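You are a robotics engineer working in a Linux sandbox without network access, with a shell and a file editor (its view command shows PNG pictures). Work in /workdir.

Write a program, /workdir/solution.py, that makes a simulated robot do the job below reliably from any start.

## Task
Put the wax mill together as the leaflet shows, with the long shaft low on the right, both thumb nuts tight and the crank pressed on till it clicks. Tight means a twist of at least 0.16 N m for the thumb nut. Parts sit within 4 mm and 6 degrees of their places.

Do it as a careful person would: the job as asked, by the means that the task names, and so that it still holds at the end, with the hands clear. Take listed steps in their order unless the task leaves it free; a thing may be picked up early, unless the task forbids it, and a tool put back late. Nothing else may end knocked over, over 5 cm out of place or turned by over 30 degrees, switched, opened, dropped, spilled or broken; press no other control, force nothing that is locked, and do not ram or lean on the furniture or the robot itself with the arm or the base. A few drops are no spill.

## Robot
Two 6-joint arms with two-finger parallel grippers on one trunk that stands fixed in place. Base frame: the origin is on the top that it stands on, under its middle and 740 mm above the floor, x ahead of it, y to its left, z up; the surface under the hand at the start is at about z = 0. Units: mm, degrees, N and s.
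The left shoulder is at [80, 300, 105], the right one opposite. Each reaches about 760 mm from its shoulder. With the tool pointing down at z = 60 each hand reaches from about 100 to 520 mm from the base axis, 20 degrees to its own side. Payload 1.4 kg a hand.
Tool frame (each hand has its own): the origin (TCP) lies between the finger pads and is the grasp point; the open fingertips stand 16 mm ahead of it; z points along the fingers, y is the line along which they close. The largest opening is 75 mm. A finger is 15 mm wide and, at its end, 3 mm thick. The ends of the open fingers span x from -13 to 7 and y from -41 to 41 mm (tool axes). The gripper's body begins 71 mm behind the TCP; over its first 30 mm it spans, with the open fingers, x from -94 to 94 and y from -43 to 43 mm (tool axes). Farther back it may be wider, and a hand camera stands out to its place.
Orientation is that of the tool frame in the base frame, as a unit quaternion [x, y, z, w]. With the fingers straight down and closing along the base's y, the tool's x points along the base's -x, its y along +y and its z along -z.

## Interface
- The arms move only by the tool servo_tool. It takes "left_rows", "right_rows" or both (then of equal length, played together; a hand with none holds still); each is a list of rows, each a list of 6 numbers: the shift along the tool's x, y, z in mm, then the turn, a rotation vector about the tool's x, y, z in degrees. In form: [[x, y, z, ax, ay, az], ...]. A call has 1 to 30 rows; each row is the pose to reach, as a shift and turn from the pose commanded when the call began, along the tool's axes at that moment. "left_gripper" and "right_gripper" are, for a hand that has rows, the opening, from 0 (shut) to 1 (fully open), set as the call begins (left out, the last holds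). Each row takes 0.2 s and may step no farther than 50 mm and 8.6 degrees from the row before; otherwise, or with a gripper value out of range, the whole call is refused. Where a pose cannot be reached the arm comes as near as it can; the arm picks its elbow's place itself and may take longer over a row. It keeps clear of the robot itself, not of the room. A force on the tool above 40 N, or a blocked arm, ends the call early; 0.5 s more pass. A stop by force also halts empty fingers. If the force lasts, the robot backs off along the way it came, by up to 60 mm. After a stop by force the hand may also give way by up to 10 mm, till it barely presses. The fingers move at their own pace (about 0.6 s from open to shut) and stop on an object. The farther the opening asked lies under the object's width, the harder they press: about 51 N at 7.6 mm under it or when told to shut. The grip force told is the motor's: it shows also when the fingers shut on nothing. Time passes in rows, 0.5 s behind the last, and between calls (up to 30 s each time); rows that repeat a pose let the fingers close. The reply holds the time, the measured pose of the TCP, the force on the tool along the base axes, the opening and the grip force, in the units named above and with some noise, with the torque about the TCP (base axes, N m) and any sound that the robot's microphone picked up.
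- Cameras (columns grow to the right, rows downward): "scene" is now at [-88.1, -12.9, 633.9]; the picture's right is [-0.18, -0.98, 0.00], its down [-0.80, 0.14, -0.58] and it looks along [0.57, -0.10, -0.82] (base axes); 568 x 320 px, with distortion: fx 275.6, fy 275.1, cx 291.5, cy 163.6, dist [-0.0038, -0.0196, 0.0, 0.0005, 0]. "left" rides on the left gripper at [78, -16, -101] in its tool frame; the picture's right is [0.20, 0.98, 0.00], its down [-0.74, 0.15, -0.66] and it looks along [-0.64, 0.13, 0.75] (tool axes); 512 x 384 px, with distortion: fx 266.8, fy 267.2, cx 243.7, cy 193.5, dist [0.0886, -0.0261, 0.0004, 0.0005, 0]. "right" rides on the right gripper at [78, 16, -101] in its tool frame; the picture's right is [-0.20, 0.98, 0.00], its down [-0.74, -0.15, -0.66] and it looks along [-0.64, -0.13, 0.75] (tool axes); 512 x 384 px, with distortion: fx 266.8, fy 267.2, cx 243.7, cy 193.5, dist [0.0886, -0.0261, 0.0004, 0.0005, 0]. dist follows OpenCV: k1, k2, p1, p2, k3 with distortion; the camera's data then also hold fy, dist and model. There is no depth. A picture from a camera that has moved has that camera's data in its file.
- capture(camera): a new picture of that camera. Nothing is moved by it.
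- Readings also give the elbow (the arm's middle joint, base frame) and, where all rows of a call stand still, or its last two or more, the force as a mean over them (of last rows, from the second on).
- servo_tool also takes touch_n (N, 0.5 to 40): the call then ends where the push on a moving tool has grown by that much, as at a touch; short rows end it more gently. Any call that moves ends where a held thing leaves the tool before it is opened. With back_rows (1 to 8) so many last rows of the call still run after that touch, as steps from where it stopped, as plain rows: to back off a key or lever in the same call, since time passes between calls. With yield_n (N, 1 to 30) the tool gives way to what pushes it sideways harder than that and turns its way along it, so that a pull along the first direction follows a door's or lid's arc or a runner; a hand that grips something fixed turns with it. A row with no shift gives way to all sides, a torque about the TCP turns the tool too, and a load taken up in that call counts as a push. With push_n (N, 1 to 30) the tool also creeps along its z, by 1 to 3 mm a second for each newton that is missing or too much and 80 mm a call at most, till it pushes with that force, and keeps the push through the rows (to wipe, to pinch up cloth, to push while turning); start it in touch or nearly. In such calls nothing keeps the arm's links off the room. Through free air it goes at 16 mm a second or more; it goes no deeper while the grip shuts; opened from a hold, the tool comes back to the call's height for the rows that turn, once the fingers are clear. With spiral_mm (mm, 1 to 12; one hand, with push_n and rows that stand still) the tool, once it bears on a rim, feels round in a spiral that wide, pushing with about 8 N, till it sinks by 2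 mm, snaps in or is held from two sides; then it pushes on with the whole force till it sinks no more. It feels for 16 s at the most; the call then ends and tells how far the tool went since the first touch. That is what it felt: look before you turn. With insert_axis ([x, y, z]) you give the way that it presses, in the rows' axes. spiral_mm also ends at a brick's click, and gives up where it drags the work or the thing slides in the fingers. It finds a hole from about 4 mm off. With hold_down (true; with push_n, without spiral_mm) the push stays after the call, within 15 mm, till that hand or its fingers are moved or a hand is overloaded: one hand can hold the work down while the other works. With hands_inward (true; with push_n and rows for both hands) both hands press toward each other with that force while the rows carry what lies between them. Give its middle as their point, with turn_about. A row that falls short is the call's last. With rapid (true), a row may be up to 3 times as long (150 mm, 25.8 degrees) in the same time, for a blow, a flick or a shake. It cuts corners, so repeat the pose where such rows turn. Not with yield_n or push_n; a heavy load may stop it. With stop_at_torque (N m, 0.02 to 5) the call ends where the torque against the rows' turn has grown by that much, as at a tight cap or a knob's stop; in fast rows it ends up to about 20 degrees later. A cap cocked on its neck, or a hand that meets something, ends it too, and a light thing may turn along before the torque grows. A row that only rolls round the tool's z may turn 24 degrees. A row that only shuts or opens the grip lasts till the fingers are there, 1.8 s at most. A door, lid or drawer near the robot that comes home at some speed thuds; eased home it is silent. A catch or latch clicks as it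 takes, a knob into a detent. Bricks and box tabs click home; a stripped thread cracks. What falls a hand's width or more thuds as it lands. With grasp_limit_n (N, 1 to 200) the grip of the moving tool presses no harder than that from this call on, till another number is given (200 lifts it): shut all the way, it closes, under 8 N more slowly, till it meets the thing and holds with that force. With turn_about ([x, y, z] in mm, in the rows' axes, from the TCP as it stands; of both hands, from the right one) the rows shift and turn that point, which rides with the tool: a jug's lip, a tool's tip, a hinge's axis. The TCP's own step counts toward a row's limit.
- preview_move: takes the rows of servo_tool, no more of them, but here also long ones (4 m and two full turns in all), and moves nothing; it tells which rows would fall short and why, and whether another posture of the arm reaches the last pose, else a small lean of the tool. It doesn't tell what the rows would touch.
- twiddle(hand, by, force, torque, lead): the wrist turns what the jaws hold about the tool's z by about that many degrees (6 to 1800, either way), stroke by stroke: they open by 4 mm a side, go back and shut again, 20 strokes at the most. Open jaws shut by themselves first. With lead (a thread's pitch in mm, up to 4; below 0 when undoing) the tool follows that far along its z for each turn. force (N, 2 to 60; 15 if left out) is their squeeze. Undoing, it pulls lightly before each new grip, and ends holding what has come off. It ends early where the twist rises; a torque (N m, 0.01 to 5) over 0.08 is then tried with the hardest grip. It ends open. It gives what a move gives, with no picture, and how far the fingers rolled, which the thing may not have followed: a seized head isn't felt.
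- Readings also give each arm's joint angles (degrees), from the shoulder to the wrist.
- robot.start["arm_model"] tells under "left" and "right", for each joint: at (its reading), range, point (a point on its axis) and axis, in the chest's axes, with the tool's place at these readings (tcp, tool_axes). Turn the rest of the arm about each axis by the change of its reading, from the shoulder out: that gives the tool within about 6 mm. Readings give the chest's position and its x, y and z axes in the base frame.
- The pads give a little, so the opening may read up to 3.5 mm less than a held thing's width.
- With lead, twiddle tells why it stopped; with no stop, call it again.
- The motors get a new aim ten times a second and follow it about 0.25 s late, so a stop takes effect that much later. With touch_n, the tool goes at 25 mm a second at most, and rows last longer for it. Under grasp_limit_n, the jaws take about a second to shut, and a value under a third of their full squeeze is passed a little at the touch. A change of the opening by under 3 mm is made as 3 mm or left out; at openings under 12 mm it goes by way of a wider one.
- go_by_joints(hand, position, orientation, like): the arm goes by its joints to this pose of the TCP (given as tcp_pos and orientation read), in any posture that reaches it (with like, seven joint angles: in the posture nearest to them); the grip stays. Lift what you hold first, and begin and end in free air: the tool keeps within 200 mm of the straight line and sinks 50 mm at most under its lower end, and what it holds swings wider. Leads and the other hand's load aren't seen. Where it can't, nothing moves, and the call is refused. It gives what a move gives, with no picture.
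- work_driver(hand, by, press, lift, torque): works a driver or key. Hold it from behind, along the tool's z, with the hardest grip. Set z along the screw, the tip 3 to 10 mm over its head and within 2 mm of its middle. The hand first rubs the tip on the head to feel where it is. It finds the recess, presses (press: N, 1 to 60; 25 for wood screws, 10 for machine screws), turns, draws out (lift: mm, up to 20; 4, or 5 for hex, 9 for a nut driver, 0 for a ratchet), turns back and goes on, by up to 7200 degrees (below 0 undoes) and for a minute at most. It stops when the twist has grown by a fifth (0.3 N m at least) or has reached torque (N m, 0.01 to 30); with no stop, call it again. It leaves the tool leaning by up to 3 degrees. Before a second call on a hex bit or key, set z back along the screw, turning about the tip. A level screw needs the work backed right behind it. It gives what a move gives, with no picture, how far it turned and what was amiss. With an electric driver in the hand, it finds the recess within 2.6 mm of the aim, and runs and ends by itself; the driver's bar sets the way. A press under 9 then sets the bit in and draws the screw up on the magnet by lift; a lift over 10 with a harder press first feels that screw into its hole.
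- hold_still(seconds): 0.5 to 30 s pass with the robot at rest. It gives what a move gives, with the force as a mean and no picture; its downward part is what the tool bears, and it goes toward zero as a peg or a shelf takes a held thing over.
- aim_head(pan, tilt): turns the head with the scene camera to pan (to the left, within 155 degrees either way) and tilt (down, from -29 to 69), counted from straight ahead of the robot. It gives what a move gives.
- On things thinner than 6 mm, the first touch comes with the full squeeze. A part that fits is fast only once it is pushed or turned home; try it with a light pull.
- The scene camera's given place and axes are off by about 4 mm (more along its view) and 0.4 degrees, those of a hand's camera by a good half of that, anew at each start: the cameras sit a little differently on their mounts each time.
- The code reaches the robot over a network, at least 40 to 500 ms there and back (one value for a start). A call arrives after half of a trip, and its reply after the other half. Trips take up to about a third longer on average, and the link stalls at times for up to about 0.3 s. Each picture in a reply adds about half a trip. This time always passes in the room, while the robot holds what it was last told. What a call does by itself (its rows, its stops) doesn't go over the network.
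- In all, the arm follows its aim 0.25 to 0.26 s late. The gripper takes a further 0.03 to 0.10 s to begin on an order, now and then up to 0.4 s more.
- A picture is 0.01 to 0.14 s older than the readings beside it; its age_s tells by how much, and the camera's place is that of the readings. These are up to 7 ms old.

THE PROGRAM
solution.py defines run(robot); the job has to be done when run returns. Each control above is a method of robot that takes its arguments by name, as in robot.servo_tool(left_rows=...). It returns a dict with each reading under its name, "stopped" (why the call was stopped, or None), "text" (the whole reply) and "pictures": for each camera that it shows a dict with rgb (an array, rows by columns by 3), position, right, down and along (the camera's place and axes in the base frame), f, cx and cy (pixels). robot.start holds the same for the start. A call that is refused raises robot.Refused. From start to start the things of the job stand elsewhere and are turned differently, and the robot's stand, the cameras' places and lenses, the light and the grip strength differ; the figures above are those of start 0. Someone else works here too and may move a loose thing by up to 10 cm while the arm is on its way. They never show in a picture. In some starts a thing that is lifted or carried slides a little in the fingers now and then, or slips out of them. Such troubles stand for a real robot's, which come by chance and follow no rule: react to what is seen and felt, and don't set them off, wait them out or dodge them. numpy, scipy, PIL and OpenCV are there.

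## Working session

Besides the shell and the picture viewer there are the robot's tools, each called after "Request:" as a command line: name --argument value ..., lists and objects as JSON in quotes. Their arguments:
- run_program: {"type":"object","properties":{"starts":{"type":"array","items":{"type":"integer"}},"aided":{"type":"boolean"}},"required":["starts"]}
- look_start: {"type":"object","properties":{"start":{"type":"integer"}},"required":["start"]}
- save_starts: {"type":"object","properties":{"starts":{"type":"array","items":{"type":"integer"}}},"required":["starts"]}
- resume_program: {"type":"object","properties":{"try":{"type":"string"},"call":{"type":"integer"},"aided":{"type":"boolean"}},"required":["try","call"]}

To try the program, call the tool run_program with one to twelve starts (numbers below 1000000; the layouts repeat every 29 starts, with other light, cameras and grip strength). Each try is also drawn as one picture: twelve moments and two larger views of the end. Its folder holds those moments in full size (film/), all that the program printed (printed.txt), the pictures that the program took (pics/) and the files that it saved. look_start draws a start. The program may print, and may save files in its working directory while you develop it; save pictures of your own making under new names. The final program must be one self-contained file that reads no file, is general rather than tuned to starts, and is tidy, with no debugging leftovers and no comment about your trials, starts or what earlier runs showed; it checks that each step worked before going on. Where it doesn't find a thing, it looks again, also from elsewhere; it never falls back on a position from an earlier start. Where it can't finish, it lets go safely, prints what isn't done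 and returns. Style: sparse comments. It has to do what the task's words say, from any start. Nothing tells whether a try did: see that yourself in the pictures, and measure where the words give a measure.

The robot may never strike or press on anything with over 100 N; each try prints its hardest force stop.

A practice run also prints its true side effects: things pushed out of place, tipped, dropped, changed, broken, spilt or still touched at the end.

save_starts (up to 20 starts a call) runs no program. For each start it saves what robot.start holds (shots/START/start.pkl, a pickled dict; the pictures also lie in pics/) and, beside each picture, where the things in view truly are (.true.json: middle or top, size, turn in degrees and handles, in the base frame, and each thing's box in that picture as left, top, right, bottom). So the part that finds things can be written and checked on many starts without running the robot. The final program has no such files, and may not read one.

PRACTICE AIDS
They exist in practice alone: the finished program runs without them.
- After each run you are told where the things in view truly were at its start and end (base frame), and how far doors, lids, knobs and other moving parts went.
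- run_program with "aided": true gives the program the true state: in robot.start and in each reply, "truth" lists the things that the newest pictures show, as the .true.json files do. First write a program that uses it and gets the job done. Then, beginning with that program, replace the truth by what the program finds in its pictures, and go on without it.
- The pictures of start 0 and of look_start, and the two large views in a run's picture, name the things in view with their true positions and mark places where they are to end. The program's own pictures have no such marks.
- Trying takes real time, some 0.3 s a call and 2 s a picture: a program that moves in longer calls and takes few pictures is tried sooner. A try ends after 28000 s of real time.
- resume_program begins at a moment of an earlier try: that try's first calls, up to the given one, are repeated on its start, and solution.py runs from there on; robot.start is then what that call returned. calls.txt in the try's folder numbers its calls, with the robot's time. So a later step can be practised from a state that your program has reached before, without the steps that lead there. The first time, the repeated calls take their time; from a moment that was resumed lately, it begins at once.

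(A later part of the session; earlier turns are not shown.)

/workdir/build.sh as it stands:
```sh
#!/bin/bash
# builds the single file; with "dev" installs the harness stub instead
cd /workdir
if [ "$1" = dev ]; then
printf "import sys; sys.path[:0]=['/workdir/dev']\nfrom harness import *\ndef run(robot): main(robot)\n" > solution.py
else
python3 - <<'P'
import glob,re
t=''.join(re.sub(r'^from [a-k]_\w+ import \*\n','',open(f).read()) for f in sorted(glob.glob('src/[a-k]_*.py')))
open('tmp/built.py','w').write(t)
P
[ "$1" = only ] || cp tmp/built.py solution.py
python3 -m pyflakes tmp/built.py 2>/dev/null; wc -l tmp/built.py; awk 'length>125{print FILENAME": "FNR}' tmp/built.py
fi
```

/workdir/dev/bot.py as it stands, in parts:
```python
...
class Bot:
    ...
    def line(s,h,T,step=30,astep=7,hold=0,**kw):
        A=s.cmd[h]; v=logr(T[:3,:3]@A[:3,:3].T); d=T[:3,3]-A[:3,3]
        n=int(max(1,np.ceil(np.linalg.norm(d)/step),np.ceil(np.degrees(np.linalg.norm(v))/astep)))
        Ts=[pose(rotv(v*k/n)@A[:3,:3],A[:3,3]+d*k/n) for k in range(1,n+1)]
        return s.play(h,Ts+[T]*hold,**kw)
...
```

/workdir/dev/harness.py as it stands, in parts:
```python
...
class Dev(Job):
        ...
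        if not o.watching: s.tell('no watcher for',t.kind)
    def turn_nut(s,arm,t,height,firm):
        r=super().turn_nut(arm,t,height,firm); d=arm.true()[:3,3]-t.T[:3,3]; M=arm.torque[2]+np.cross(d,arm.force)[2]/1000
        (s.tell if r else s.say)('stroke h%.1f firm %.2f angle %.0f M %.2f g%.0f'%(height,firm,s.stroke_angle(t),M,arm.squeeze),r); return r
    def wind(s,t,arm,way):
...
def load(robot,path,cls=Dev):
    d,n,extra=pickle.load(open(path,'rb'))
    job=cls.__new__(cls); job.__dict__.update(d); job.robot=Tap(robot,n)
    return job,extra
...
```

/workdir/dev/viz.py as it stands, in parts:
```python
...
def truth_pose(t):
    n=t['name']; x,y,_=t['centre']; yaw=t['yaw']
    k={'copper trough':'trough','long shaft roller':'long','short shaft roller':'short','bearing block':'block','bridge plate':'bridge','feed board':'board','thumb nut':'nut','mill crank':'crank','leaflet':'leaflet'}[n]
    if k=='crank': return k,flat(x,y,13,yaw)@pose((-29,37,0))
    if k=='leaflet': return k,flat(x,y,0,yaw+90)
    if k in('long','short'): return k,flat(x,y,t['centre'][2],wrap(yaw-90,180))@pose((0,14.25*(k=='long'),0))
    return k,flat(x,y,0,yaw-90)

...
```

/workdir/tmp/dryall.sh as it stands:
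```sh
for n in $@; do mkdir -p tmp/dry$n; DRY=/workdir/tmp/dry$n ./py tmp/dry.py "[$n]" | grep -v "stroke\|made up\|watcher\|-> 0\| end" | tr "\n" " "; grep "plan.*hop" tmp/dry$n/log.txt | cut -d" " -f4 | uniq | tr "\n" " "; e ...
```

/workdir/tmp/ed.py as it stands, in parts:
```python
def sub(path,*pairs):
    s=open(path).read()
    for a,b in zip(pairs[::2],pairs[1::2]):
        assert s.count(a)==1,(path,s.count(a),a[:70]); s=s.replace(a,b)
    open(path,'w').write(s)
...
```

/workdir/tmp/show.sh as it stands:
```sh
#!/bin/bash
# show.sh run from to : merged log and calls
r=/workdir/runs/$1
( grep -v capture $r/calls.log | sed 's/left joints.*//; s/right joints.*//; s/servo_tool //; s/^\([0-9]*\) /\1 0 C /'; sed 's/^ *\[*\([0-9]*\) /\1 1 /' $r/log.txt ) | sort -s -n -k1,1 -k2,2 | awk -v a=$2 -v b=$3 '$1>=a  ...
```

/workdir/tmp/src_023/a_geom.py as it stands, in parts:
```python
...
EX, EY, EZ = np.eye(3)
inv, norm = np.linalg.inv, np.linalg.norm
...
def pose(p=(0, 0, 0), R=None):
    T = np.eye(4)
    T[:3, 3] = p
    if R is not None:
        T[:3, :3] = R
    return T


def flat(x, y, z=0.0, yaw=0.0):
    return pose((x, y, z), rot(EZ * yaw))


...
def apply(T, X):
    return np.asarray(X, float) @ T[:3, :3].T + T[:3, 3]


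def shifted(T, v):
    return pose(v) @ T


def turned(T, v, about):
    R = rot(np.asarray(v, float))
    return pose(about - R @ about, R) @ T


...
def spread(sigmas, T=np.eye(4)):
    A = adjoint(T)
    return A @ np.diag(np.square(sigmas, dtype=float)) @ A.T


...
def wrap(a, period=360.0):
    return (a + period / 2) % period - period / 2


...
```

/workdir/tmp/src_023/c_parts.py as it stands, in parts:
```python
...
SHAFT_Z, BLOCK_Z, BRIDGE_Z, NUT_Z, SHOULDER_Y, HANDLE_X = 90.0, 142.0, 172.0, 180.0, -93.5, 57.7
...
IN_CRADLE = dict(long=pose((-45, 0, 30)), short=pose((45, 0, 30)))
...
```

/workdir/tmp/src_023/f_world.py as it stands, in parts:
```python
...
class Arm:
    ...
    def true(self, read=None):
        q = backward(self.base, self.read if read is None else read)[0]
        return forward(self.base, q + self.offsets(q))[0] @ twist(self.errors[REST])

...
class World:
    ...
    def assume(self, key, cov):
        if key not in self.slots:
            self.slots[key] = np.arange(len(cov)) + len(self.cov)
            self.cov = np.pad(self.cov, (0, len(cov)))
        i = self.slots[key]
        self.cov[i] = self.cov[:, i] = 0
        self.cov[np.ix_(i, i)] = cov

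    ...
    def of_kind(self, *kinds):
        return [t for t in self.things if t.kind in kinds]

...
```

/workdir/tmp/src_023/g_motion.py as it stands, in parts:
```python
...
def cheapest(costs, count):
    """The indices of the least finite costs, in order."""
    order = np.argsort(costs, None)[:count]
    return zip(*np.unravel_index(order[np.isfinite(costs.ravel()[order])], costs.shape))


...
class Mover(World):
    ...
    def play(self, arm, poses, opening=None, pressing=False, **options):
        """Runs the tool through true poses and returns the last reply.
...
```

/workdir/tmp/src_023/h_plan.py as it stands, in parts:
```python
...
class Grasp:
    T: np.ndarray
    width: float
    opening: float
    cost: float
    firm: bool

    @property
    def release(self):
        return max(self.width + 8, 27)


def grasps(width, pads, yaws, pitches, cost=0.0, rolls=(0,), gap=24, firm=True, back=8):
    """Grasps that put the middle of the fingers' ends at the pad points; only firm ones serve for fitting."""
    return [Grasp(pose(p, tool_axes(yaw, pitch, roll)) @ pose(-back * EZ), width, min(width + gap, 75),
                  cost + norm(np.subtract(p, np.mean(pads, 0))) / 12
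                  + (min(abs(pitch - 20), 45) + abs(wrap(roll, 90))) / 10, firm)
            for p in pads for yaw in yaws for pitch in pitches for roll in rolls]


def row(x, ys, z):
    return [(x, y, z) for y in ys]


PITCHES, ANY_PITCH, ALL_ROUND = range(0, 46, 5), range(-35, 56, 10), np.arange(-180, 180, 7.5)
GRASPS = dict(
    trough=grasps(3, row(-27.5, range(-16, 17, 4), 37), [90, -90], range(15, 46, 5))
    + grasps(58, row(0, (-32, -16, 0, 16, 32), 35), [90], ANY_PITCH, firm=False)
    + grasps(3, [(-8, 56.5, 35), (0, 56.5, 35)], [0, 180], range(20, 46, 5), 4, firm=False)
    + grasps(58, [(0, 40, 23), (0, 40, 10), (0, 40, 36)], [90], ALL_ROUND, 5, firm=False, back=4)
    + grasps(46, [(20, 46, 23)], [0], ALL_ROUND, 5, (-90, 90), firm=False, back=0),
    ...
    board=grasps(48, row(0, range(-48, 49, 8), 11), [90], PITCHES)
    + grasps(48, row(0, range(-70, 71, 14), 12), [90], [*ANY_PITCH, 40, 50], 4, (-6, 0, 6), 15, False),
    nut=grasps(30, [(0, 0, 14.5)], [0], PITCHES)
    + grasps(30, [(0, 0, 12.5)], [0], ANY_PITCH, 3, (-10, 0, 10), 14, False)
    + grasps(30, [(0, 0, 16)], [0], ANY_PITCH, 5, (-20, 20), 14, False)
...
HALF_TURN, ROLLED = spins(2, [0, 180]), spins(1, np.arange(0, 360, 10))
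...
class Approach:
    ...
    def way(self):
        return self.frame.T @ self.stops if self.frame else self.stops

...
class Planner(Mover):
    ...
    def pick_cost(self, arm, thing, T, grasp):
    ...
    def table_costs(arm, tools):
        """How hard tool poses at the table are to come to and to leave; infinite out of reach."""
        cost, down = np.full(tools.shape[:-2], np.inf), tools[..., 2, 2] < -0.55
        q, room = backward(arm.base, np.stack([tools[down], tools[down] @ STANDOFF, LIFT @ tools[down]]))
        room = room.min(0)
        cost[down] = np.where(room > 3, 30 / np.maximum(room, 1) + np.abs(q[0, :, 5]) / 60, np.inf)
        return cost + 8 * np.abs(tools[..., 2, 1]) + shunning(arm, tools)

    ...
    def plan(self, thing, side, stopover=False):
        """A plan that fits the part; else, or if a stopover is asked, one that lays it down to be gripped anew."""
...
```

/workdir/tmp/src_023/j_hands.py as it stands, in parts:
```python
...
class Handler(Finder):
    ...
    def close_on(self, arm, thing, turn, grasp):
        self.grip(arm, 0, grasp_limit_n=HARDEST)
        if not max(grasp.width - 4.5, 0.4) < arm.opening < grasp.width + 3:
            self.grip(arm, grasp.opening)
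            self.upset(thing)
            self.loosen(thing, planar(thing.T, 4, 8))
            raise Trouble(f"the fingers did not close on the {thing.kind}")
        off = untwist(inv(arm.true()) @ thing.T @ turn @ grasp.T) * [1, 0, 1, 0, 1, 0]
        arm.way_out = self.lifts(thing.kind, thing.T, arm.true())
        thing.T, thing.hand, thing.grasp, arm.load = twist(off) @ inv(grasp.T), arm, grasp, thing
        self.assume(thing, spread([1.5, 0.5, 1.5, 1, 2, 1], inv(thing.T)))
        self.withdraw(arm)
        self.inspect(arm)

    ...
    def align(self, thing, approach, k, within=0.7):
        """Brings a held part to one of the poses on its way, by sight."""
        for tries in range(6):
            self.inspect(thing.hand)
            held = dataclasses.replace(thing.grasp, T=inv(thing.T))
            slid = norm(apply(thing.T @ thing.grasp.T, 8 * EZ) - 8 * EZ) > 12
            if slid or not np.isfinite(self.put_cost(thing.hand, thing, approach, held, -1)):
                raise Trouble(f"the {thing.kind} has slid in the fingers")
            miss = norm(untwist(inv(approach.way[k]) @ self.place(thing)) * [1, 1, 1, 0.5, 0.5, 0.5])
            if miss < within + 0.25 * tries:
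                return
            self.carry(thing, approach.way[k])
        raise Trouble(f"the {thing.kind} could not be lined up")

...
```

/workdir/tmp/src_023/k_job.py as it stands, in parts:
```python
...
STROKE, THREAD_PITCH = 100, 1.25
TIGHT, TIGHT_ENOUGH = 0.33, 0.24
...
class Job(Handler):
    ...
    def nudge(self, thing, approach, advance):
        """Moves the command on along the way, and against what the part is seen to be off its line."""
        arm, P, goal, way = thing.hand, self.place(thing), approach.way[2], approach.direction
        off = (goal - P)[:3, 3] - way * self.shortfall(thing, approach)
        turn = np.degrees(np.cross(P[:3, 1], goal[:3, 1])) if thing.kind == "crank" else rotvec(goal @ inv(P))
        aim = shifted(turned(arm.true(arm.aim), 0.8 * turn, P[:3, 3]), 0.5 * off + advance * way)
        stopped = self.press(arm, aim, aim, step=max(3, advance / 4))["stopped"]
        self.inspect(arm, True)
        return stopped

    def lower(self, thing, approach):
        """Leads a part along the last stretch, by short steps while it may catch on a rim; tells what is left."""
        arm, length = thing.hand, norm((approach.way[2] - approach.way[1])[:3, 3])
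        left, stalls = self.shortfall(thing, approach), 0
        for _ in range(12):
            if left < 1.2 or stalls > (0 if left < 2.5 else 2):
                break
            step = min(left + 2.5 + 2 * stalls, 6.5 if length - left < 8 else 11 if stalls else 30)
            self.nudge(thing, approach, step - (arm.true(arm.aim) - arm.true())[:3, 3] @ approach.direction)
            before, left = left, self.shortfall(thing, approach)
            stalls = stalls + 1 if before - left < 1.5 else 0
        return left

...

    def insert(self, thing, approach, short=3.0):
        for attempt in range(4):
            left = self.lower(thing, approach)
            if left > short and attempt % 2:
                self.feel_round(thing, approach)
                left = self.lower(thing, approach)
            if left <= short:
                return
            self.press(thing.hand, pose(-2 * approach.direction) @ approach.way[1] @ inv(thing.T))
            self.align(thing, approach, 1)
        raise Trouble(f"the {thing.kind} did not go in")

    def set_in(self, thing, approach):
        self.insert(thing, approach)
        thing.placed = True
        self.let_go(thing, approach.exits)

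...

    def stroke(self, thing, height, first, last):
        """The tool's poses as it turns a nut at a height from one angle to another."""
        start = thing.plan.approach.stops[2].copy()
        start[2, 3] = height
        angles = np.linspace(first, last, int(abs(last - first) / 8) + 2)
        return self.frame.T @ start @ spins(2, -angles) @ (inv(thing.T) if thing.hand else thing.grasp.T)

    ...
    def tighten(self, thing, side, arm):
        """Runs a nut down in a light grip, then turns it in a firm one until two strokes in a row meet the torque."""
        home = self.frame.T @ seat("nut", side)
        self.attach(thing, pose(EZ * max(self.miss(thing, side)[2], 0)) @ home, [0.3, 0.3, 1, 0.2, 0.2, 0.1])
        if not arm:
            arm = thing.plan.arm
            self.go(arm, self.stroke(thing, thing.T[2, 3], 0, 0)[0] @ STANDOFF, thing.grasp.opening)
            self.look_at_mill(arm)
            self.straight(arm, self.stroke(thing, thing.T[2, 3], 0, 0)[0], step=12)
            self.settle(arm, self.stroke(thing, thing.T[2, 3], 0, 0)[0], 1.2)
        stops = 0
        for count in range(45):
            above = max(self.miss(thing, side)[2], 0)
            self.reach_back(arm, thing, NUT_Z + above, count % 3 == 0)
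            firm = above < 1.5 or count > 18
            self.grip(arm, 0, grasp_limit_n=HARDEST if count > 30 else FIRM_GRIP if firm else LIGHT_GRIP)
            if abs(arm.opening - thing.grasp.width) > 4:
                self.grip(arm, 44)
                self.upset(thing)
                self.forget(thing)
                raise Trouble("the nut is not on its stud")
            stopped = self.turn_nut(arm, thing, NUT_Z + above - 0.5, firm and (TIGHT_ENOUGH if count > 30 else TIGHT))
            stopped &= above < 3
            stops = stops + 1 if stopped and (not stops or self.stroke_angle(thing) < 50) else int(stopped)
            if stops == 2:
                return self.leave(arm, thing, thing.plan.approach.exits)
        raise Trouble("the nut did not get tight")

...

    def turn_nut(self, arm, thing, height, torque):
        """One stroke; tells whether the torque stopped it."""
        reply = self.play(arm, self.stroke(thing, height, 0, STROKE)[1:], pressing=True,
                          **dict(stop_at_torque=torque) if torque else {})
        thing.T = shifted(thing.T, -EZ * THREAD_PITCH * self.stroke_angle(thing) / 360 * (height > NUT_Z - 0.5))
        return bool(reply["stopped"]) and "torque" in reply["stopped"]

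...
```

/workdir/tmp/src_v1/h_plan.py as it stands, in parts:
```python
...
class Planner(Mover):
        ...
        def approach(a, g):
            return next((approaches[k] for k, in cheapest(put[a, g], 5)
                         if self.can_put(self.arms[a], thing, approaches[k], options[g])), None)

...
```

View /workdir/tmp/a.png

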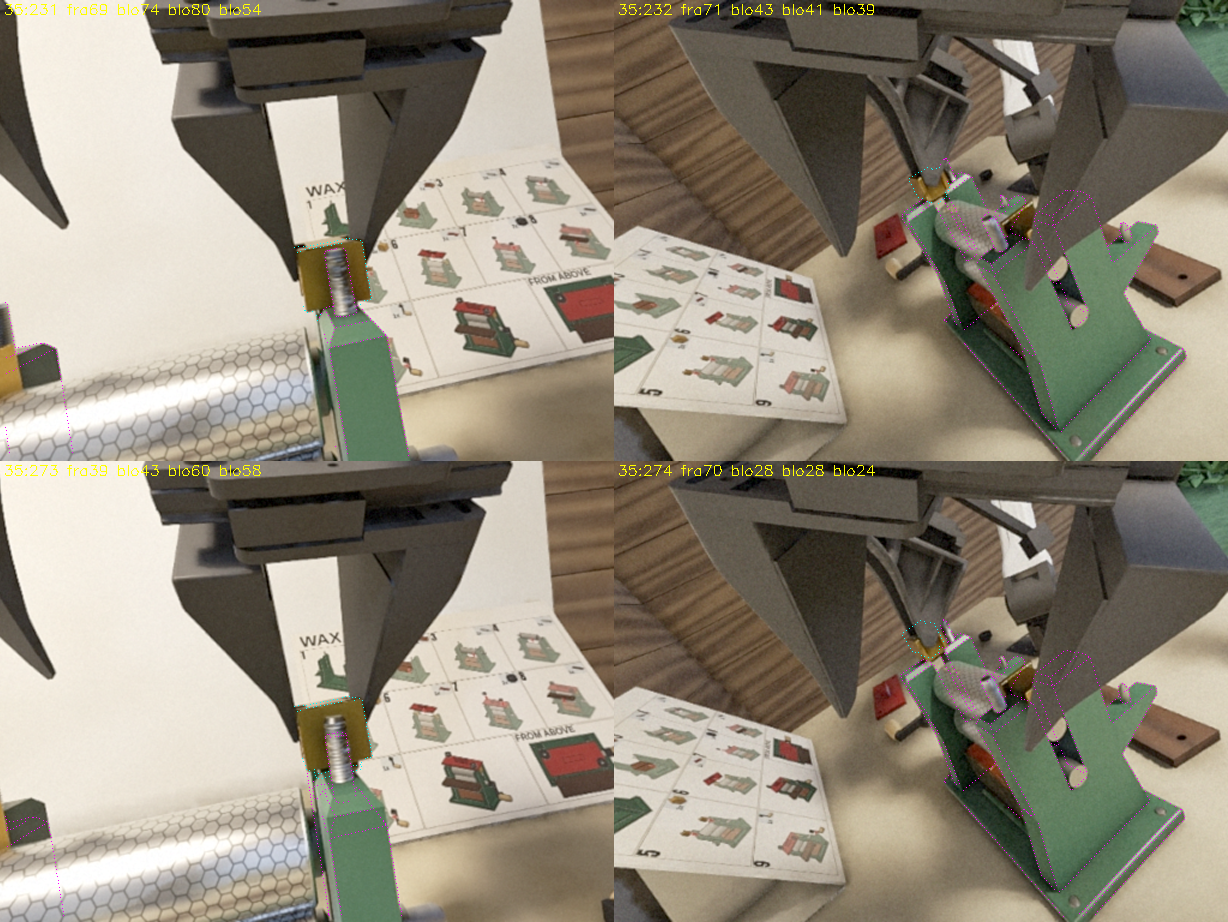

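```bash
cd /workdir && cat > tmp/e.py <<'E'
from ed import *
sub('src/k_job.py',
'''        """Moves the command on along the way, and against what the part is seen to be off its line."""
''','''        """Moves the command on along the way, against what the part is seen to be off its line, and out of a jam."""
''',
'''        aim = shifted(turned(arm.true(arm.aim), 0.8 * turn, P[:3, 3]), 0.5 * off + advance * way)
''','''        across = arm.force - way * (arm.force @ way)
        give = 0.45 * across * (1 - 5 / max(norm(across), 5)) * (thing.kind != "crank")
        aim = shifted(turned(arm.true(arm.aim), 0.8 * turn, P[:3, 3]), 0.5 * off + give + advance * way)
''',
'''    def lower(self, thing, approach):''','''    def lower(self, thing, approach, short):''',
'''(0 if left < 2.5 else 2)''','''(0 if left < min(short, 6) - 0.5 else 2)''',
'''6.5 if length - left < 8 else''','''6.5 if length - left < (13 if thing.kind == "block" else 8) else''',
'''    def insert(self, thing, approach, short=3.0):
        for attempt in range(4):
            left = self.lower(thing, approach)
''','''    def insert(self, thing, approach, short):
        for attempt in range(4):
            left = self.lower(thing, approach, short)
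''',
'''                left = self.lower(thing, approach)
''','''                left = self.lower(thing, approach, short)
''',
'''        self.insert(thing, approach)
''','''        self.insert(thing, approach, 6 if thing.kind in IN_CRADLE else 3)
''',
'''    def stroke(self, thing, height, first, last):''','''    def stroke(self, thing, height, first, last, step=8):''',
'''int(abs(last - first) / 8) + 2)''','''int(abs(last - first) / step) + 2)''',
'''            stopped = self.turn_nut(arm, thing, NUT_Z + above - 0.5, firm and (TIGHT_ENOUGH if count > 30 else TIGHT))
            stopped &= above < 3
''','''            torque = firm and (TIGHT_ENOUGH if count > 30 else TIGHT)
            stopped = self.turn_nut(arm, thing, NUT_Z + above - 0.5, torque, stops and count <= 30) and above < 3
''',
'''    def turn_nut(self, arm, thing, height, torque):
        """One stroke; tells whether the torque stopped it."""
        reply = self.play(arm, self.stroke(thing, height, 0, STROKE)[1:], pressing=True,
                          **dict(stop_at_torque=torque) if torque else {})
''','''    def turn_nut(self, arm, thing, height, torque, slow):
        """One stroke; tells whether the torque stopped it. A slow one does not spring back at its end."""
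        poses = self.stroke(thing, height, 0, 48, 2.5) if slow else self.stroke(thing, height, 0, STROKE)
        reply = self.play(arm, poses[1:], pressing=True, **dict(stop_at_torque=torque) if torque else {})
''')
sub('src/j_hands.py','approach, held, -1))','approach, held, -0.3))')
sub('dev/harness.py','def turn_nut(s,arm,t,height,firm):','def turn_nut(s,arm,t,height,firm,slow):','super().turn_nut(arm,t,height,firm)','super().turn_nut(arm,t,height,firm,slow)',"(s.tell if r else s.say)('stroke h","(s.tell if r or slow else s.say)('slow '*bool(slow)+'stroke h")
E
./py tmp/e.py; grep -n "def turned\|def tool_axes" -A7 src/a_geom.py; cat > tmp/t1.py <<'E'
from harness import *
d,n,ex=pickle.load(open('runs/023_start19/ck_8.pkl','rb')); W=Job.__new__(Job); W.__dict__.update(d)
t=W.of_kind('board')[0]; W.things=[x for x in W.things if x.kind!='leaflet']
for a in W.arms: a.shunned=[]
def reach(opts,y,yaw):
    tools=np.array([g.T for g in opts])
    for x in range(700,500,-8):
        t.T=flat(x,y,0,yaw); P=t.T@HALF_TURN
        c=np.array([W.table_costs(a,P@tools[:,None]) for a in W.arms])
        for a,g,k in cheapest(c,60):
            if np.isfinite(W.pick_cost(W.arms[a],t,P[k],opts[g])): return x
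    return 0
base=GRASPS['board']; P=[*ANY_PITCH,40,50]
sets=dict(base=base,
 ends=base+grasps(48,row(0,(-78,78),12),[90],P,4,(-6,0,6),15,False),
 roll8=grasps(48,row(0,range(-70,71,14),12.5),[90],P,4,(-8,8),12,False),
 skew10=grasps(48,row(0,range(-70,71,14),12),[80,100],P,4,(-6,0,6),21,False),
 skew20=grasps(48,row(0,range(-70,71,14),12),[70,110],P,4,(-6,0,6),27,False),
 )
for k,o in sets.items(): print(k,[[reach(o,y,yaw) for yaw in (-30,-15,-7,0,15,30)] for y in (65,170)],flush=True)
E
timeout 500 ./py tmp/t1.py
```

```text
66:def turned(T, v, about):
67-    R = rot(np.asarray(v, float))
68-    return pose(about - R @ about, R) @ T
69-
70-
71-def adjoint(T):
72-    """Carries a small motion (mm, degrees) given in frame T over to T's parent."""
73-    R = T[:3, :3]
--
95:def tool_axes(yaw, pitch, roll=0.0):
96-    """Fingers down, leaning by pitch toward the heading yaw, the camera trailing."""
97-    return rot(EZ * yaw) @ rot(EX * roll) @ rot(-EY * pitch) @ np.diag([-1.0, 1, -1])
98-
99-
100-def between(A, B, t):
101-    return pose(A[:3, 3] + t * (B[:3, 3] - A[:3, 3]), rot(t * rotvec(B @ inv(A))) @ A[:3, :3])
base [[660, 612, 580, 588, 652, 684], [596, 556, 572, 588, 644, 684]]
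ends [[668, 620, 588, 588, 652, 692], [596, 564, 572, 588, 644, 684]]
roll8 [[0, 548, 572, 596, 660, 0], [604, 564, 580, 596, 652, 0]]
skew10 [[676, 636, 612, 620, 660, 700], [628, 596, 604, 620, 676, 700]]
skew20 [[684, 652, 628, 628, 684, 700], [644, 596, 612, 628, 676, 700]]
```

```bash
cd /workdir && grep -n "def wrap\|def spread\|def planar" -A5 src/a_geom.py; bash tmp/show.sh 023_start19 550 557 "frame sh\|bridge sh" | cut -c1-200; cat src/i_find.py | sed -n 1,266p
```

```text
77:def spread(sigmas, T=np.eye(4)):
78-    A = adjoint(T)
79-    return A @ np.diag(np.square(sigmas, dtype=float)) @ A.T
80-
81-
82:def planar(T, shift, turn):
83-    """The doubt, in its own axes, of a pose that can only slide and turn on the table."""
84-    return spread([shift, shift, 0.1, 0.1, 0.1, turn], pose(R=T[:3, :3].T))
85-
86-
87-def yaw_of(T):
--
91:def wrap(a, period=360.0):
92-    return (a + period / 2) % period - period / 2
93-
94-
95-def tool_axes(yaw, pitch, roll=0.0):
96-    """Fingers down, leaning by pitch toward the heading yaw, the camera trailing."""
550  C 1077.5 left_rows=5 | [567.4, 71.0, 21.3] F[8.8, -0.2, 1.1] M[0.06, 0.07, -0.04] o62.6 g0
551  track board [True] l:51/51 moved [ 0.2 -0.2 -0. 0. -0. 0.1]
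552  C 1079.0 left_rows=1 | [567.2, 70.7, 21.0] F[4.1, 2.0, 1.5] M[0.09, 0.09, -0.1] o62.6 g0
553  C 1080.5 left_rows=1 grasp_limit_n=200 left_gripper=0.0 | [567.9, 69.1, 20.6] F[-4.2, 1.0, 0.2] M[-0.05, -0.02, 0.0] o47.9 g52
554  C 1081.8 left_rows=3 | [567.1, 69.4, 48.6] F[4.5, -0.8, -1.5] M[-0.04, 0.0, 0.01] o47.9 g52
555  track board [True] l:48/48/48 moved [ 0.6 -1.3 -0.3 -0.8 -0.5 0.1]
555  1082s] held board at [217.6 63.4 28.6] miss [-0.5 -0.1 -6.9] TRUE [217. 64. 33.] yaw -97.0 tilt 0 err [0.1 1.5 0.5]
555  1082s] plan board left w 48 pad [-0.5 0. 12.8] z [0.08, -0.56, -0.82] hop [165. 70.]
555  1082s] route board low len 649 high 0 max 68 minx 165 t 0.4
556  C 1091.8 left_rows=30 | [193.8, 101.1, 83.2] F[2.3, 0.6, 0.6] M[-0.05, 0.01, -0.06] o0.0 g40 stopped in row 28 (left hand): the held thing left the tool; the commanded pose is now the m
556  1092s] TROUBLE the board slipped out of the fingers ['travel', 'run_free', 'play', 'call']
557  C 1095.7 left_rows=16 | [275.2, 350.8, 316.3] F[1.0, 0.5, 2.1] M[-0.01, 0.02, -0.05] o0.0 g40
from h_plan import *


# ---------------------------------------------------------------- finding things

# For each kind: its colours, the first of them telling most, and the turns on the table worth trying.
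LOOKS = dict(frame=(("green",), range(-30, 31, 15)), rack=(("wood", "steel"), range(-30, 31, 15)),
             trough=(("copper",), range(0, 180, 15)), bridge=(("red",), range(0, 180, 15)),
             board=(("brown",), range(0, 180, 12)), block=(("brass",), range(0, 180, 15)),
             crank=(("iron", "wood"), range(0, 360, 15)), nut=(("iron",), [0]),
             long=(("steel",), range(0, 360, 15)), short=(("steel",), range(0, 180, 15)))
# Iron is told from shadow by its darkness alone, so several levels of that are tried.
IRON_LEVELS = (-0.2, 0.2, 0.6, 1.1)
TABLE_LOW, TABLE_HIGH = np.array([[-130, -640], [740, 580]])
# The leaflet's print: across, up and how dark it is there.
PRINT = np.array([(y, z, 1.0) for y in (148, 50, -50, -148) for z in (108, 183)]
                 + [(160, 33, 1), (30, 42, 2), (-85, 40, 2), (-130, 40, 2), (170, 250, 1), (100, 250, 1)]
                 + [(y, z, 0) for y in (196, 99, 0, -99, -196) for z in (110, 190)]
                 + [(y, z, 0) for y in (160, 80, -20) for z in (75, 155)]
                 + [(y, 40, 0) for y in (198, 90, -35)] + [(y, 250, 0) for y in (20, -60, -140)])


SIGHTS = np.array([pose(R=tool_axes(yaw, pitch)) for yaw in range(-180, 180, 15) for pitch in range(5, 81, 15)])


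def cut(image, x, y, w, h):
    return cv2.warpAffine(image, np.float32([[1, 0, -x], [0, 1, -y]]), (w, h), flags=cv2.INTER_NEAREST)


class Finder(Planner):
    def __init__(self, robot):
        super().__init__(robot)
        self.trial, self.attempt = Thing("nut", np.eye(4)), None
        cells = np.stack(np.meshgrid(*map(np.arange, TABLE_LOW + 30, TABLE_HIGH - 20, (20, 20)), [10.0]), -1).reshape(-1, 3)
        reach = np.min([norm(cells[:, :2] - arm.base, axis=1) for arm in self.arms], 0)
        self.cells = cells[(reach > 70) & (reach < 640) & (norm(cells, axis=1) > 80)]
        self.unseen, self.hints, self.refuted = np.ones(len(self.cells), bool), [], []

    def clear(self, view, but=None):
        """The pixels that show nothing known."""
        return cv2.dilate(view.mask(self.in_view(view, but)), np.ones((5, 5))) == 0

    def sightings(self, view, kind, tumbled, but):
        """For each patch of a kind's colour, poses on the table whose silhouettes cover it, with how well they do."""
        colours, found = LOOKS[kind][0], []
        X = self.table_points(view, np.stack(np.meshgrid(*(np.arange(2, n, 4) for n in view.size)), -1).reshape(-1, 2))
        table = np.uint8(((X[:, :2] > TABLE_LOW) & (X[:, :2] < TABLE_HIGH)).all(1)).reshape(view.size[1] // 4, -1)
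        clear = self.clear(view, but) & (cv2.resize(table, view.size, interpolation=cv2.INTER_NEAREST) > 0)
        for lighter in IRON_LEVELS if colours[0] == "iron" else [0]:
            likes = [np.float32(likeness(view.tint + np.float32(EZ * lighter * (colour == "iron")), colour) * clear)
                     for colour in colours]
            patches = cv2.morphologyEx(np.uint8(likes[0] > 0.5), cv2.MORPH_OPEN, np.ones((2, 2)))
            joined = cv2.dilate(patches, np.ones((11, 11) if kind == "rack" else (3, 3)))
            _, labels, stats, _ = cv2.connectedComponentsWithStats(joined)
            found += [self.covers(view, kind, tumbled, (labels == k) & (patches > 0), likes, clear)
                      for k in np.argsort(-stats[1:, 4])[:14] + 1]
        found = sorted(filter(None, found), key=lambda tried: -tried[0][0])
        at = [apply(tried[0][1], middle(kind)) for tried in found]
        return [tried for k, tried in enumerate(found) if all(norm(at[k] - better) > 20 for better in at[:k])]

    def covers(self, view, kind, tumbled, patch, likes, clear):
        """Slides a kind's silhouette, at each of its turns, onto a patch."""
        shape, (colours, yaws), C = SHAPES[kind], LOOKS[kind], inv(view.eye.camera(view.pose))
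        level, tried = min((shape.high - shape.low)[2] / 2, 50), []
        X = self.table_points(view, cv2.findNonZero(np.uint8(patch))[::3], level)
        at = np.average(X, 0, np.minimum(apply(C, X)[:, 2], 1000) ** 3)
        area = np.count_nonzero(view.mask([(shape, C @ flat(*at[:2]) @ lying(kind))], colours[:1]))
        if not 0.15 * area < patch.sum() < 3 * area:
            return []
        turns = [(EZ, yaw) for yaw in yaws]
        if tumbled:
            turns += [(up, yaw) for up in SIDES.get(kind, ())[1:] for yaw in range(0, 360, 20)]
        worth = [2 * like - clear for like in likes]
        for up, yaw in turns:
            T = flat(*at[:2], 0, yaw) @ lying(kind, up)
            for slide in (0.5, 0.1):
                M = view.mask([(shape, C @ T)], colours)
                x, y, w, h = cv2.boundingRect(M)
                if not w:
                    break
                r = int(slide * max(w, h)) + 2
                score = sum(cv2.matchTemplate(cut(image, x - r, y - r, w + 2 * r, h + 2 * r),
                                              np.float32(M[y:y + h, x:x + w] == j + 1), cv2.TM_CCORR)
                            for j, image in enumerate(worth))
                uv = view.project(apply(C, [*apply(T, middle(kind))[:2], level]))
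                ends = self.table_points(view, [uv, uv + cv2.minMaxLoc(score)[3] - r], level)
                T = shifted(T, ends[1] - ends[0])
            M = view.mask([(shape, C @ T)], colours)
            hit = np.array([like[M == j + 1].sum() for j, like in enumerate(likes)])
            whole = np.array([(0.3 + 0.7 * clear[M == j + 1]).sum() for j in range(len(likes))]) + 1
            cover = min(hit.sum() / (whole.sum() + (patch & (M == 0)).sum()), 1.6 * (hit / whole).min())
            tried.append((cover * (0.4 + 0.6 * view.inside(view.project(apply(C @ T, skin(shape, 12)))).mean()), T))
        return sorted(tried, key=lambda t: -t[0])

    def spot(self, view, kind, tumbled, but=None):
        """Where a picture shows things of a kind that are not yet known: cover, share of edges met, pose."""
        found, others, by_head = [], self.in_view(view, but), view.eye is self.head
        for tried in self.sightings(view, kind, tumbled, but)[:4]:
            fits, count = [], 8 if kind == "block" and not by_head else 3
            for up in SIDES.get(kind, [EZ]):
                for cover, T in [t for t in tried if t[1][2, :3] @ up > 0.9][:count]:
                    if cover > max(0.3, 0.8 * tried[0][0]):
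                        self.trial.kind, self.trial.shape, self.trial.T = kind, SHAPES[kind], T
                        self.assume(self.trial, planar(T, 3, 6))
                        m = self.match(view, self.trial, others)
                        unlikely = (T[2, 2] < 0.9) * (0.1 if by_head else 0.02)
                        fits.append((m["share"] - unlikely, m["length"], on_table(kind, T @ twist(m["d"]))))
            if fits:
                share, _, T = max(fits, key=lambda fit: (fit[0] - 0.3) * fit[1])
                found.append((tried[0][0], share, T))
        return sorted(found, key=lambda f: -f[0] * f[1])

    def spot_leaflet(self, view):
        places = np.array([flat(x, y, 0, yaw) for x in range(450, 740, 8) for y in range(-560, 500, 10)
                           for yaw in range(-15, 16, 5)])
        places = inv(view.pose) @ places
        X = np.c_[PRINT[:, 1] * 138 / 265 - 96, PRINT[:, :2]]
        uv = view.project(X @ places[:, :3, :3].swapaxes(1, 2) + places[:, None, :3, 3])
        shown = view.inside(uv) & (view.sample(np.float32(self.clear(view)), uv) > 0.9)
        dark = -view.sample(cv2.GaussianBlur(view.tint[..., 2], (0, 0), 1.5), uv)
        a, b = (shown * (v - (v * shown).sum(1, keepdims=True) / (shown.sum(1, keepdims=True) + 1e-9))
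                for v in (dark, PRINT[:, 2]))
        score = (a * b).sum(1) / (norm(a, axis=1) * norm(b, axis=1) + 1) * np.sqrt(shown.mean(1))
        if score.max() > 0.62:
            T = view.pose @ places[score.argmax()]
            self.lay(Thing("leaflet", T), T, 0, 0)

    def sunk(self, shape, T, things, depth):
        """The share of a shape's surface that lies so deep in any of some things."""
        X = apply(T, skin(shape, 12))
        return np.any([X[:, 2] < -5] + [t.shape.distance(apply(inv(self.place(t)), X)) < -depth for t in things], 0).mean()

    def add(self, kind, T, view):
        """Takes a thing as found, unless something else is there or a closer look has ruled it out."""
        thing, at = Thing(kind, T), apply(T, middle(kind))
        thing.tumbled = kind in self.fallen
        taken = [apply(self.place(t), middle(kind)) for t in self.of_kind(kind)]
        taken += [p for k, p in self.refuted if k == kind and view.eye is self.head]
        others = [t for t in self.things if not thing.tumbled or LOOKS[kind][0][0] in t.shape.material]
        if any(norm(p - at) < 26 for p in taken) or self.sunk(thing.shape, T, others, 0) > 0.3:
            return
        self.lay(thing, T, 6, 8)
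        self.track([view], thing, [np.zeros((6, 6))])
        if kind == "rack":
            thing.kind, thing.shape = "cradle", SHAPES["cradle"]
            for roller, seat in IN_CRADLE.items():
                self.lay(Thing(roller, seat), thing.T @ seat, 5, 2)

    def scan(self, view):
        """Takes in the missing things that a picture shows, and notes what else may be one."""
        if view.eye is self.head and not self.of_kind("leaflet"):
            self.spot_leaflet(view)
        for kind in self.missing():
            if kind in self.missing() and (kind not in IN_CRADLE or self.of_kind("cradle")):
                sought = "rack" if kind == "cradle" else kind
                for cover, share, T in self.spot(view, sought, kind in self.fallen):
                    sight = view.pose[:3, 3] - T[:3, 3]
                    if cover * share < 0.33 or sight[2] < 0.35 * norm(sight):
                        self.hints.append((cover * share, sought, T))
                    elif kind in self.missing():
                        self.add(sought, T, view)
        X = apply(inv(view.eye.camera(view.pose)), self.cells)
        uv, open_table = view.project(X), cv2.erode(np.float32(self.clear(view)), np.ones((7, 7)))
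        self.unseen &= ~((X[:, 2] > 0) & view.inside(uv, 15) & (view.sample(open_table, uv[None])[0] > 0.9))

    def scan_by_head(self, pan, tilt):
        self.call("aim_head", pan=pan, tilt=tilt)
        self.scan(self.look(self.head))

    def vantage(self, arms, X, dislike, distances=(200, 260, 320), but=(), busy=()):
        """The arm and pose from which a hand's camera best sees some points, or None.

        dislike rates the directions of view; busy are postures of the other arm, the first of which hides the view."""
        along, tools, costs = SIGHTS[:, :3, 2], [], []
        other = self.other(arms[0])
        hiding = [(t.shape, t.T) for t in self.things if t not in but and not t.hand] + self.fixtures
        hiding += other.bodies(busy[0]) if len(busy) else []
        seen = np.mean([View.cast([(shape, pose(-x) @ T) for shape, T in hiding], -along)[0] > 300 for x in X], 0)
        outlook = np.where(seen > 0.2, dislike(along) + 10 * (1 - seen), np.inf)[:, None, None]
        cameras = (pose(np.mean(X, 0)) @ SIGHTS[:, None, None] @ spins(2, np.arange(0, 360, 20))[:, None]
                   @ np.array([pose((0, -0.12 * d, -d)) for d in distances]))
        for arm in arms:
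            T = cameras @ inv(arm.mount)
            q, room = backward(arm.base, T)
            cost = norm((q - arm.joints()) * JOINT_WORTH, axis=-1) / 300 + 20 / np.maximum(room, 1)
            cost += outlook + np.array(distances) / 100 + shunning(arm, T)
            at = T[..., :3, 3]
            inside = ((at[..., :2] > TABLE_LOW + 60) & (at[..., :2] < TABLE_HIGH - 60)).all(-1) & (at[..., 2] > 95)
            tools.append(T.reshape(-1, 4, 4))
            costs.append(np.where((room > 6) & inside, cost, np.inf).ravel())
        for a, k in cheapest(np.array(costs), 500):
            arm, T = arms[a], tools[a][k]
            q, eye = backward(arm.base, T)[0][None], (T @ arm.mount)[:3, 3]
            points, own = hand_points(arm, 75, False), [(shape, pose(-eye) @ B) for shape, B in arm.bodies(q[0])[3:]]
            if (all(clearance(arm, q, points, other.bodies(posture), 45)[0] > 35 for posture in busy)
                    and clearance(arm, q, points, self.obstacles(arm, parked=not len(busy)), 30)[0] > 22
                    and View.cast(own, (np.mean(X, 0) - eye)[None])[0][0] > 1):
                return arm, T

    def look_from(self, place):
        """Takes a camera to a place that vantage gave."""
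        if not place:
            raise Trouble("no place to look from")
        self.attempt = place
        self.go(*place, 75)
        self.attempt = None
        return self.look(place[0])

    def track(self, views, thing, doubts, least=0.3, rivals=()):
        """Follows a thing that may have moved by any of the doubts, or to a rival pose with a doubt of its own.

        Tells for each view whether the thing is there, or None if it is hidden."""
        start, states, fits, costs = self.state(), [], [], []
        solids = [t for t in self.things if t is not thing and not thing.hand]
        for k, (T, doubt) in enumerate([(None, doubt) for doubt in doubts] + list(rivals)):
            self.restore(start)
            if T is None:
                self.loosen(thing, doubt)
            else:
                thing.T = T
                self.assume(thing, doubt)
            for view in views:
                m = self.match(view, thing)
                shown = m["length"] > (25 if view.eye is self.head else 60)
                whole = view.f[0] * norm(thing.shape.high - thing.shape.low) / norm(self.seen_from(view, thing)[:3, 3])
                fits.append((m["share"], m["length"] * shown, m["length"] > 0.8 * whole))
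                if shown and m["share"] > 0.3:
                    self.accept(m)
            states.append(self.state())
            costs.append(0.05 * min(k, 2) + 3 * self.sunk(thing.shape, self.place(thing), solids, 3))
        share, length, plain = np.reshape(fits, (len(states), len(views), 3)).transpose(2, 0, 1)
        best = np.argmax(((share - 0.2) * length / (length.max(0) + 100)).sum(1) - costs)
        verdicts = [bool(s > least) if n and (s > least or enough) else None
                    for s, n, enough in zip(share[best], length[best], plain[best])]
        self.restore(states[best] if any(verdicts) else start)
        return verdicts

    def search(self, kind):
        """Looks for a missing thing with the head, then with the hands where the head saw too little."""
        self.unseen[:], self.hints = True, []
        for arm in self.arms:
            self.park(arm)
        for pan, tilt in ((-12, 50), (-55, 62), (40, 60), (-95, 69)):
            if kind in self.missing():
                self.scan_by_head(pan, tilt)
        near = self.last_seen.get(kind, np.mean([t.T[:3, 3] for t in self.things] or self.cells, 0))
        for _ in range(8):
            if kind not in self.missing():
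                return
            self.hints = [h for h in self.hints if h[0] > 0.12 and h[1] == kind]
            if self.hints:
                best = max(self.hints, key=lambda h: h[0])
                target = best[2][:3, 3]
            else:
                X = self.cells[self.unseen]
                X = X[np.min([t.shape.distance(apply(inv(t.T), X)) for t in self.things], 0) > 12]
                if not len(X):
                    break
                crowd = np.exp(-norm(X[:, None] - X, axis=2) / 60).sum(1)
                target = X[np.argmax(np.sqrt(crowd) / (norm(X - near, axis=1) + 100))]
            with contextlib.suppress(Trouble):
                self.scan(self.look_from(self.vantage(self.arms, [target + 10 * EZ], lambda along: 3 * along[:, 2])))
            self.unseen &= norm(self.cells - target, axis=1) > 45
            self.hints = [h for h in self.hints if norm(h[2][:3, 3] - target) > 40]
        if kind in self.missing():
            self.refuted = [r for r in self.refuted if r[0] != kind]
```

```bash
cd /workdir && cat > tmp/e.py <<'E'
from ed import *
sub('src/h_plan.py',
'''    firm: bool

''','''    firm: bool
    skew: float

''',
'''abs(wrap(roll, 90))) / 10, firm)''','''abs(wrap(roll, 90))) / 10, firm, abs(wrap(yaw, 90)))''',
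'''[*ANY_PITCH, 40, 50], 4, (-6, 0, 6), 15, False),
''','''[*ANY_PITCH, 40, 50], 4, (-6, 0, 6), 15, False)
    + grasps(50, row(0, range(-70, 71, 20), 11.5), [78, 102], range(25, 56, 5), 7, (-6, 0, 6), 20, False),
''')
sub('src/j_hands.py',
'''        self.assume(thing, spread([1.5, 0.5, 1.5, 1, 2, 1], inv(thing.T)))
''','''        squaring = spread([0, 0, 0, 0, 0, 0.7 * grasp.skew], pose(apply(grasp.T, 8 * EZ)))
        self.assume(thing, spread([1.5, 0.5, 1.5, 1, 2, 1], inv(thing.T)) + squaring)
''')
E
./py tmp/e.py; cat > tmp/t1.py <<'E'
from harness import *
d,n,ex=pickle.load(open('runs/023_start19/ck_8.pkl','rb')); W=Job.__new__(Job); W.__dict__.update(d)
t=W.of_kind('board')[0]
for x,y,a in ((572,74,173),(572,70,174),(566,65,-7),(590,70,-7),(600,100,-7)):
    t.T=flat(x,y,0,a); t0=time.time()
    try: p=W.plan(t,1); print(x,y,a,p.arm.hand,p.grasp.skew,apply(p.grasp.T,8*EZ),p.grasp.T[:3,2].round(2).tolist(),p.approach.way[2][:2,3],round(time.time()-t0))
    except Trouble as e: print(x,y,a,e)
E
(timeout 550 ./py tmp/mc.py board 60 "(500,660,-200,200)" D > tmp/mc1.txt &  timeout 550 ./py tmp/t1.py; wait); cat tmp/mc1.txt
```

```text
572 74 173 right 12.0 [  0.  -10.   11.5] [0.16, 0.75, -0.64] [ 410. -315.] 4
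572 70 174 right 12.0 [  0.  -10.   11.5] [0.16, 0.75, -0.64] [ 410. -315.] 3
566 65 -7 right 12.0 [  0.  -10.   11.5] [0.16, 0.75, -0.64] [ 410. -315.] 4
590 70 -7 no grasp was found for the board
600 100 -7 no grasp was found for the board
board fails 3 of 60
517,53,137:h(7)  543,31,110:h(6)  545,-6,173:h(4)  546,179,166:h(2)  552,178,168:h(2)  589,170,1:h(2)  611,133,129:h(3)  615,134,101:h(4)  627,70,152:h(2)  635,176,8:FAIL(1)  639,53,112:h(4)  642,162,145:FAIL(1)  651,125,173:FAIL(2)  654,90,15:h(3)
```

```bash
cd /workdir && cat > tmp/t1.py <<'E'
from harness import *
import collections
for r in sorted(glob.glob('runs/02[023]_*')+glob.glob('runs/01[6-9]_*')):
    last={}; out=[]
    for f in sorted(glob.glob(r+'/ov/*.pkl'))[::2]:
        d=pickle.load(open(f,'rb')); tr=d['truth']
        if not tr: continue
        tr=tr['things'] if isinstance(tr,dict) else tr
        W=pickle.loads(d['state']); held={a.load.kind for a in W['arms'] if a.load}
        for x in tr:
            k=truth_pose(x)[0]
            if k in held: last[k]=None
            if k in('nut','block') or 'centre' not in x or (k in last and last[k] is None): continue
            c=np.array(x['centre'])
            if k in last and norm(c-last[k][0])>15 and c[2]<40: out.append('%s %s y%.0f->%s y%.0f @%s'%(k,last[k][0][:2],last[k][1],c[:2],x['yaw'],f[-8:-4]))
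            last[k]=(c,x.get('yaw',0))
    print(r[5:],*out,flush=True)
E
timeout 560 ./py tmp/t1.py
```

```text
016_start13
017_start18
018_start0 trough [485. 151.] y81->[  52. -169.] y-175 @0030
018_start6
019_start0 bridge [ 447. -315.] y89->[ 478. -178.] y88 @0213
019_start1
019_start12
019_start17
019_start19
019_start2
019_start3 trough [492. 251.] y75->[224. -34.] y-89 @0030
019_start4
019_start5 board [473. 104.] y-110->[214.  33.] y74 @0525
019_start7 bridge [ 490. -188.] y-84->[ 410. -169.] y-85 @0273
019_start8 bridge [ 431. -399.] y-137->[ 432. -478.] y-136 @0354
019_start9
022_start0
023_start1
023_start12 crank [160. -84.] y-5->[244. -92.] y36 @0651
023_start17
023_start19 board [566.  65.] y-97->[223. 138.] y-126 @0559
023_start35 bridge [ 317. -560.] y76->[ 390. -274.] y-172 @0366
023_start39
023_start40 bridge [ 411. -283.] y-104->[ 371. -333.] y-104 @0274
023_start42
023_start43
023_start44
023_start45
023_start8
```

```bash
cd /workdir && (bash tmp/dryall.sh 19 0 3 > tmp/d1.txt 2>&1 & bash tmp/dryall.sh 5 7 18 > tmp/d2.txt 2>&1; wait); cat tmp/d1.txt tmp/d2.txt | cut -c1-400; grep "stroke" tmp/dry0/log.txt | tail -8
```

```text
start 19 40 s trough nut board 
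start 0 21 s 
start 3 38 s trough block crank 
start 5 27 s block 
start 7 28 s block crank 
start 18 35 s block nut 
[199 267s] stroke h180.7 firm 0.33 angle 100 M -0.02 g0 False
[202 275s] stroke h180.3 firm 0.33 angle 15 M -0.03 g0 True
[207 283s] slow stroke h180.2 firm 0.33 angle 5 M -0.03 g0 True
[233 325s] stroke h181.0 firm 0.33 angle 100 M -0.02 g0 False
[236 334s] stroke h180.7 firm 0.33 angle 100 M -0.02 g0 False
[239 342s] stroke h180.3 firm 0.33 angle 100 M -0.02 g0 False
[244 351s] stroke h180.0 firm 0.33 angle 15 M -0.02 g0 True
[247 359s] slow stroke h179.9 firm 0.33 angle 5 M -0.02 g0 True
```

```bash
cd /workdir && ./build.sh only && ./build.sh dev && echo $(( $(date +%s) + 10500 )) > tmp/stop_at && cat solution.py
```

```text
2266 tmp/built.py
tmp/built.py: 1986
import sys; sys.path[:0]=['/workdir/dev']
from harness import *
def run(robot): main(robot)
```

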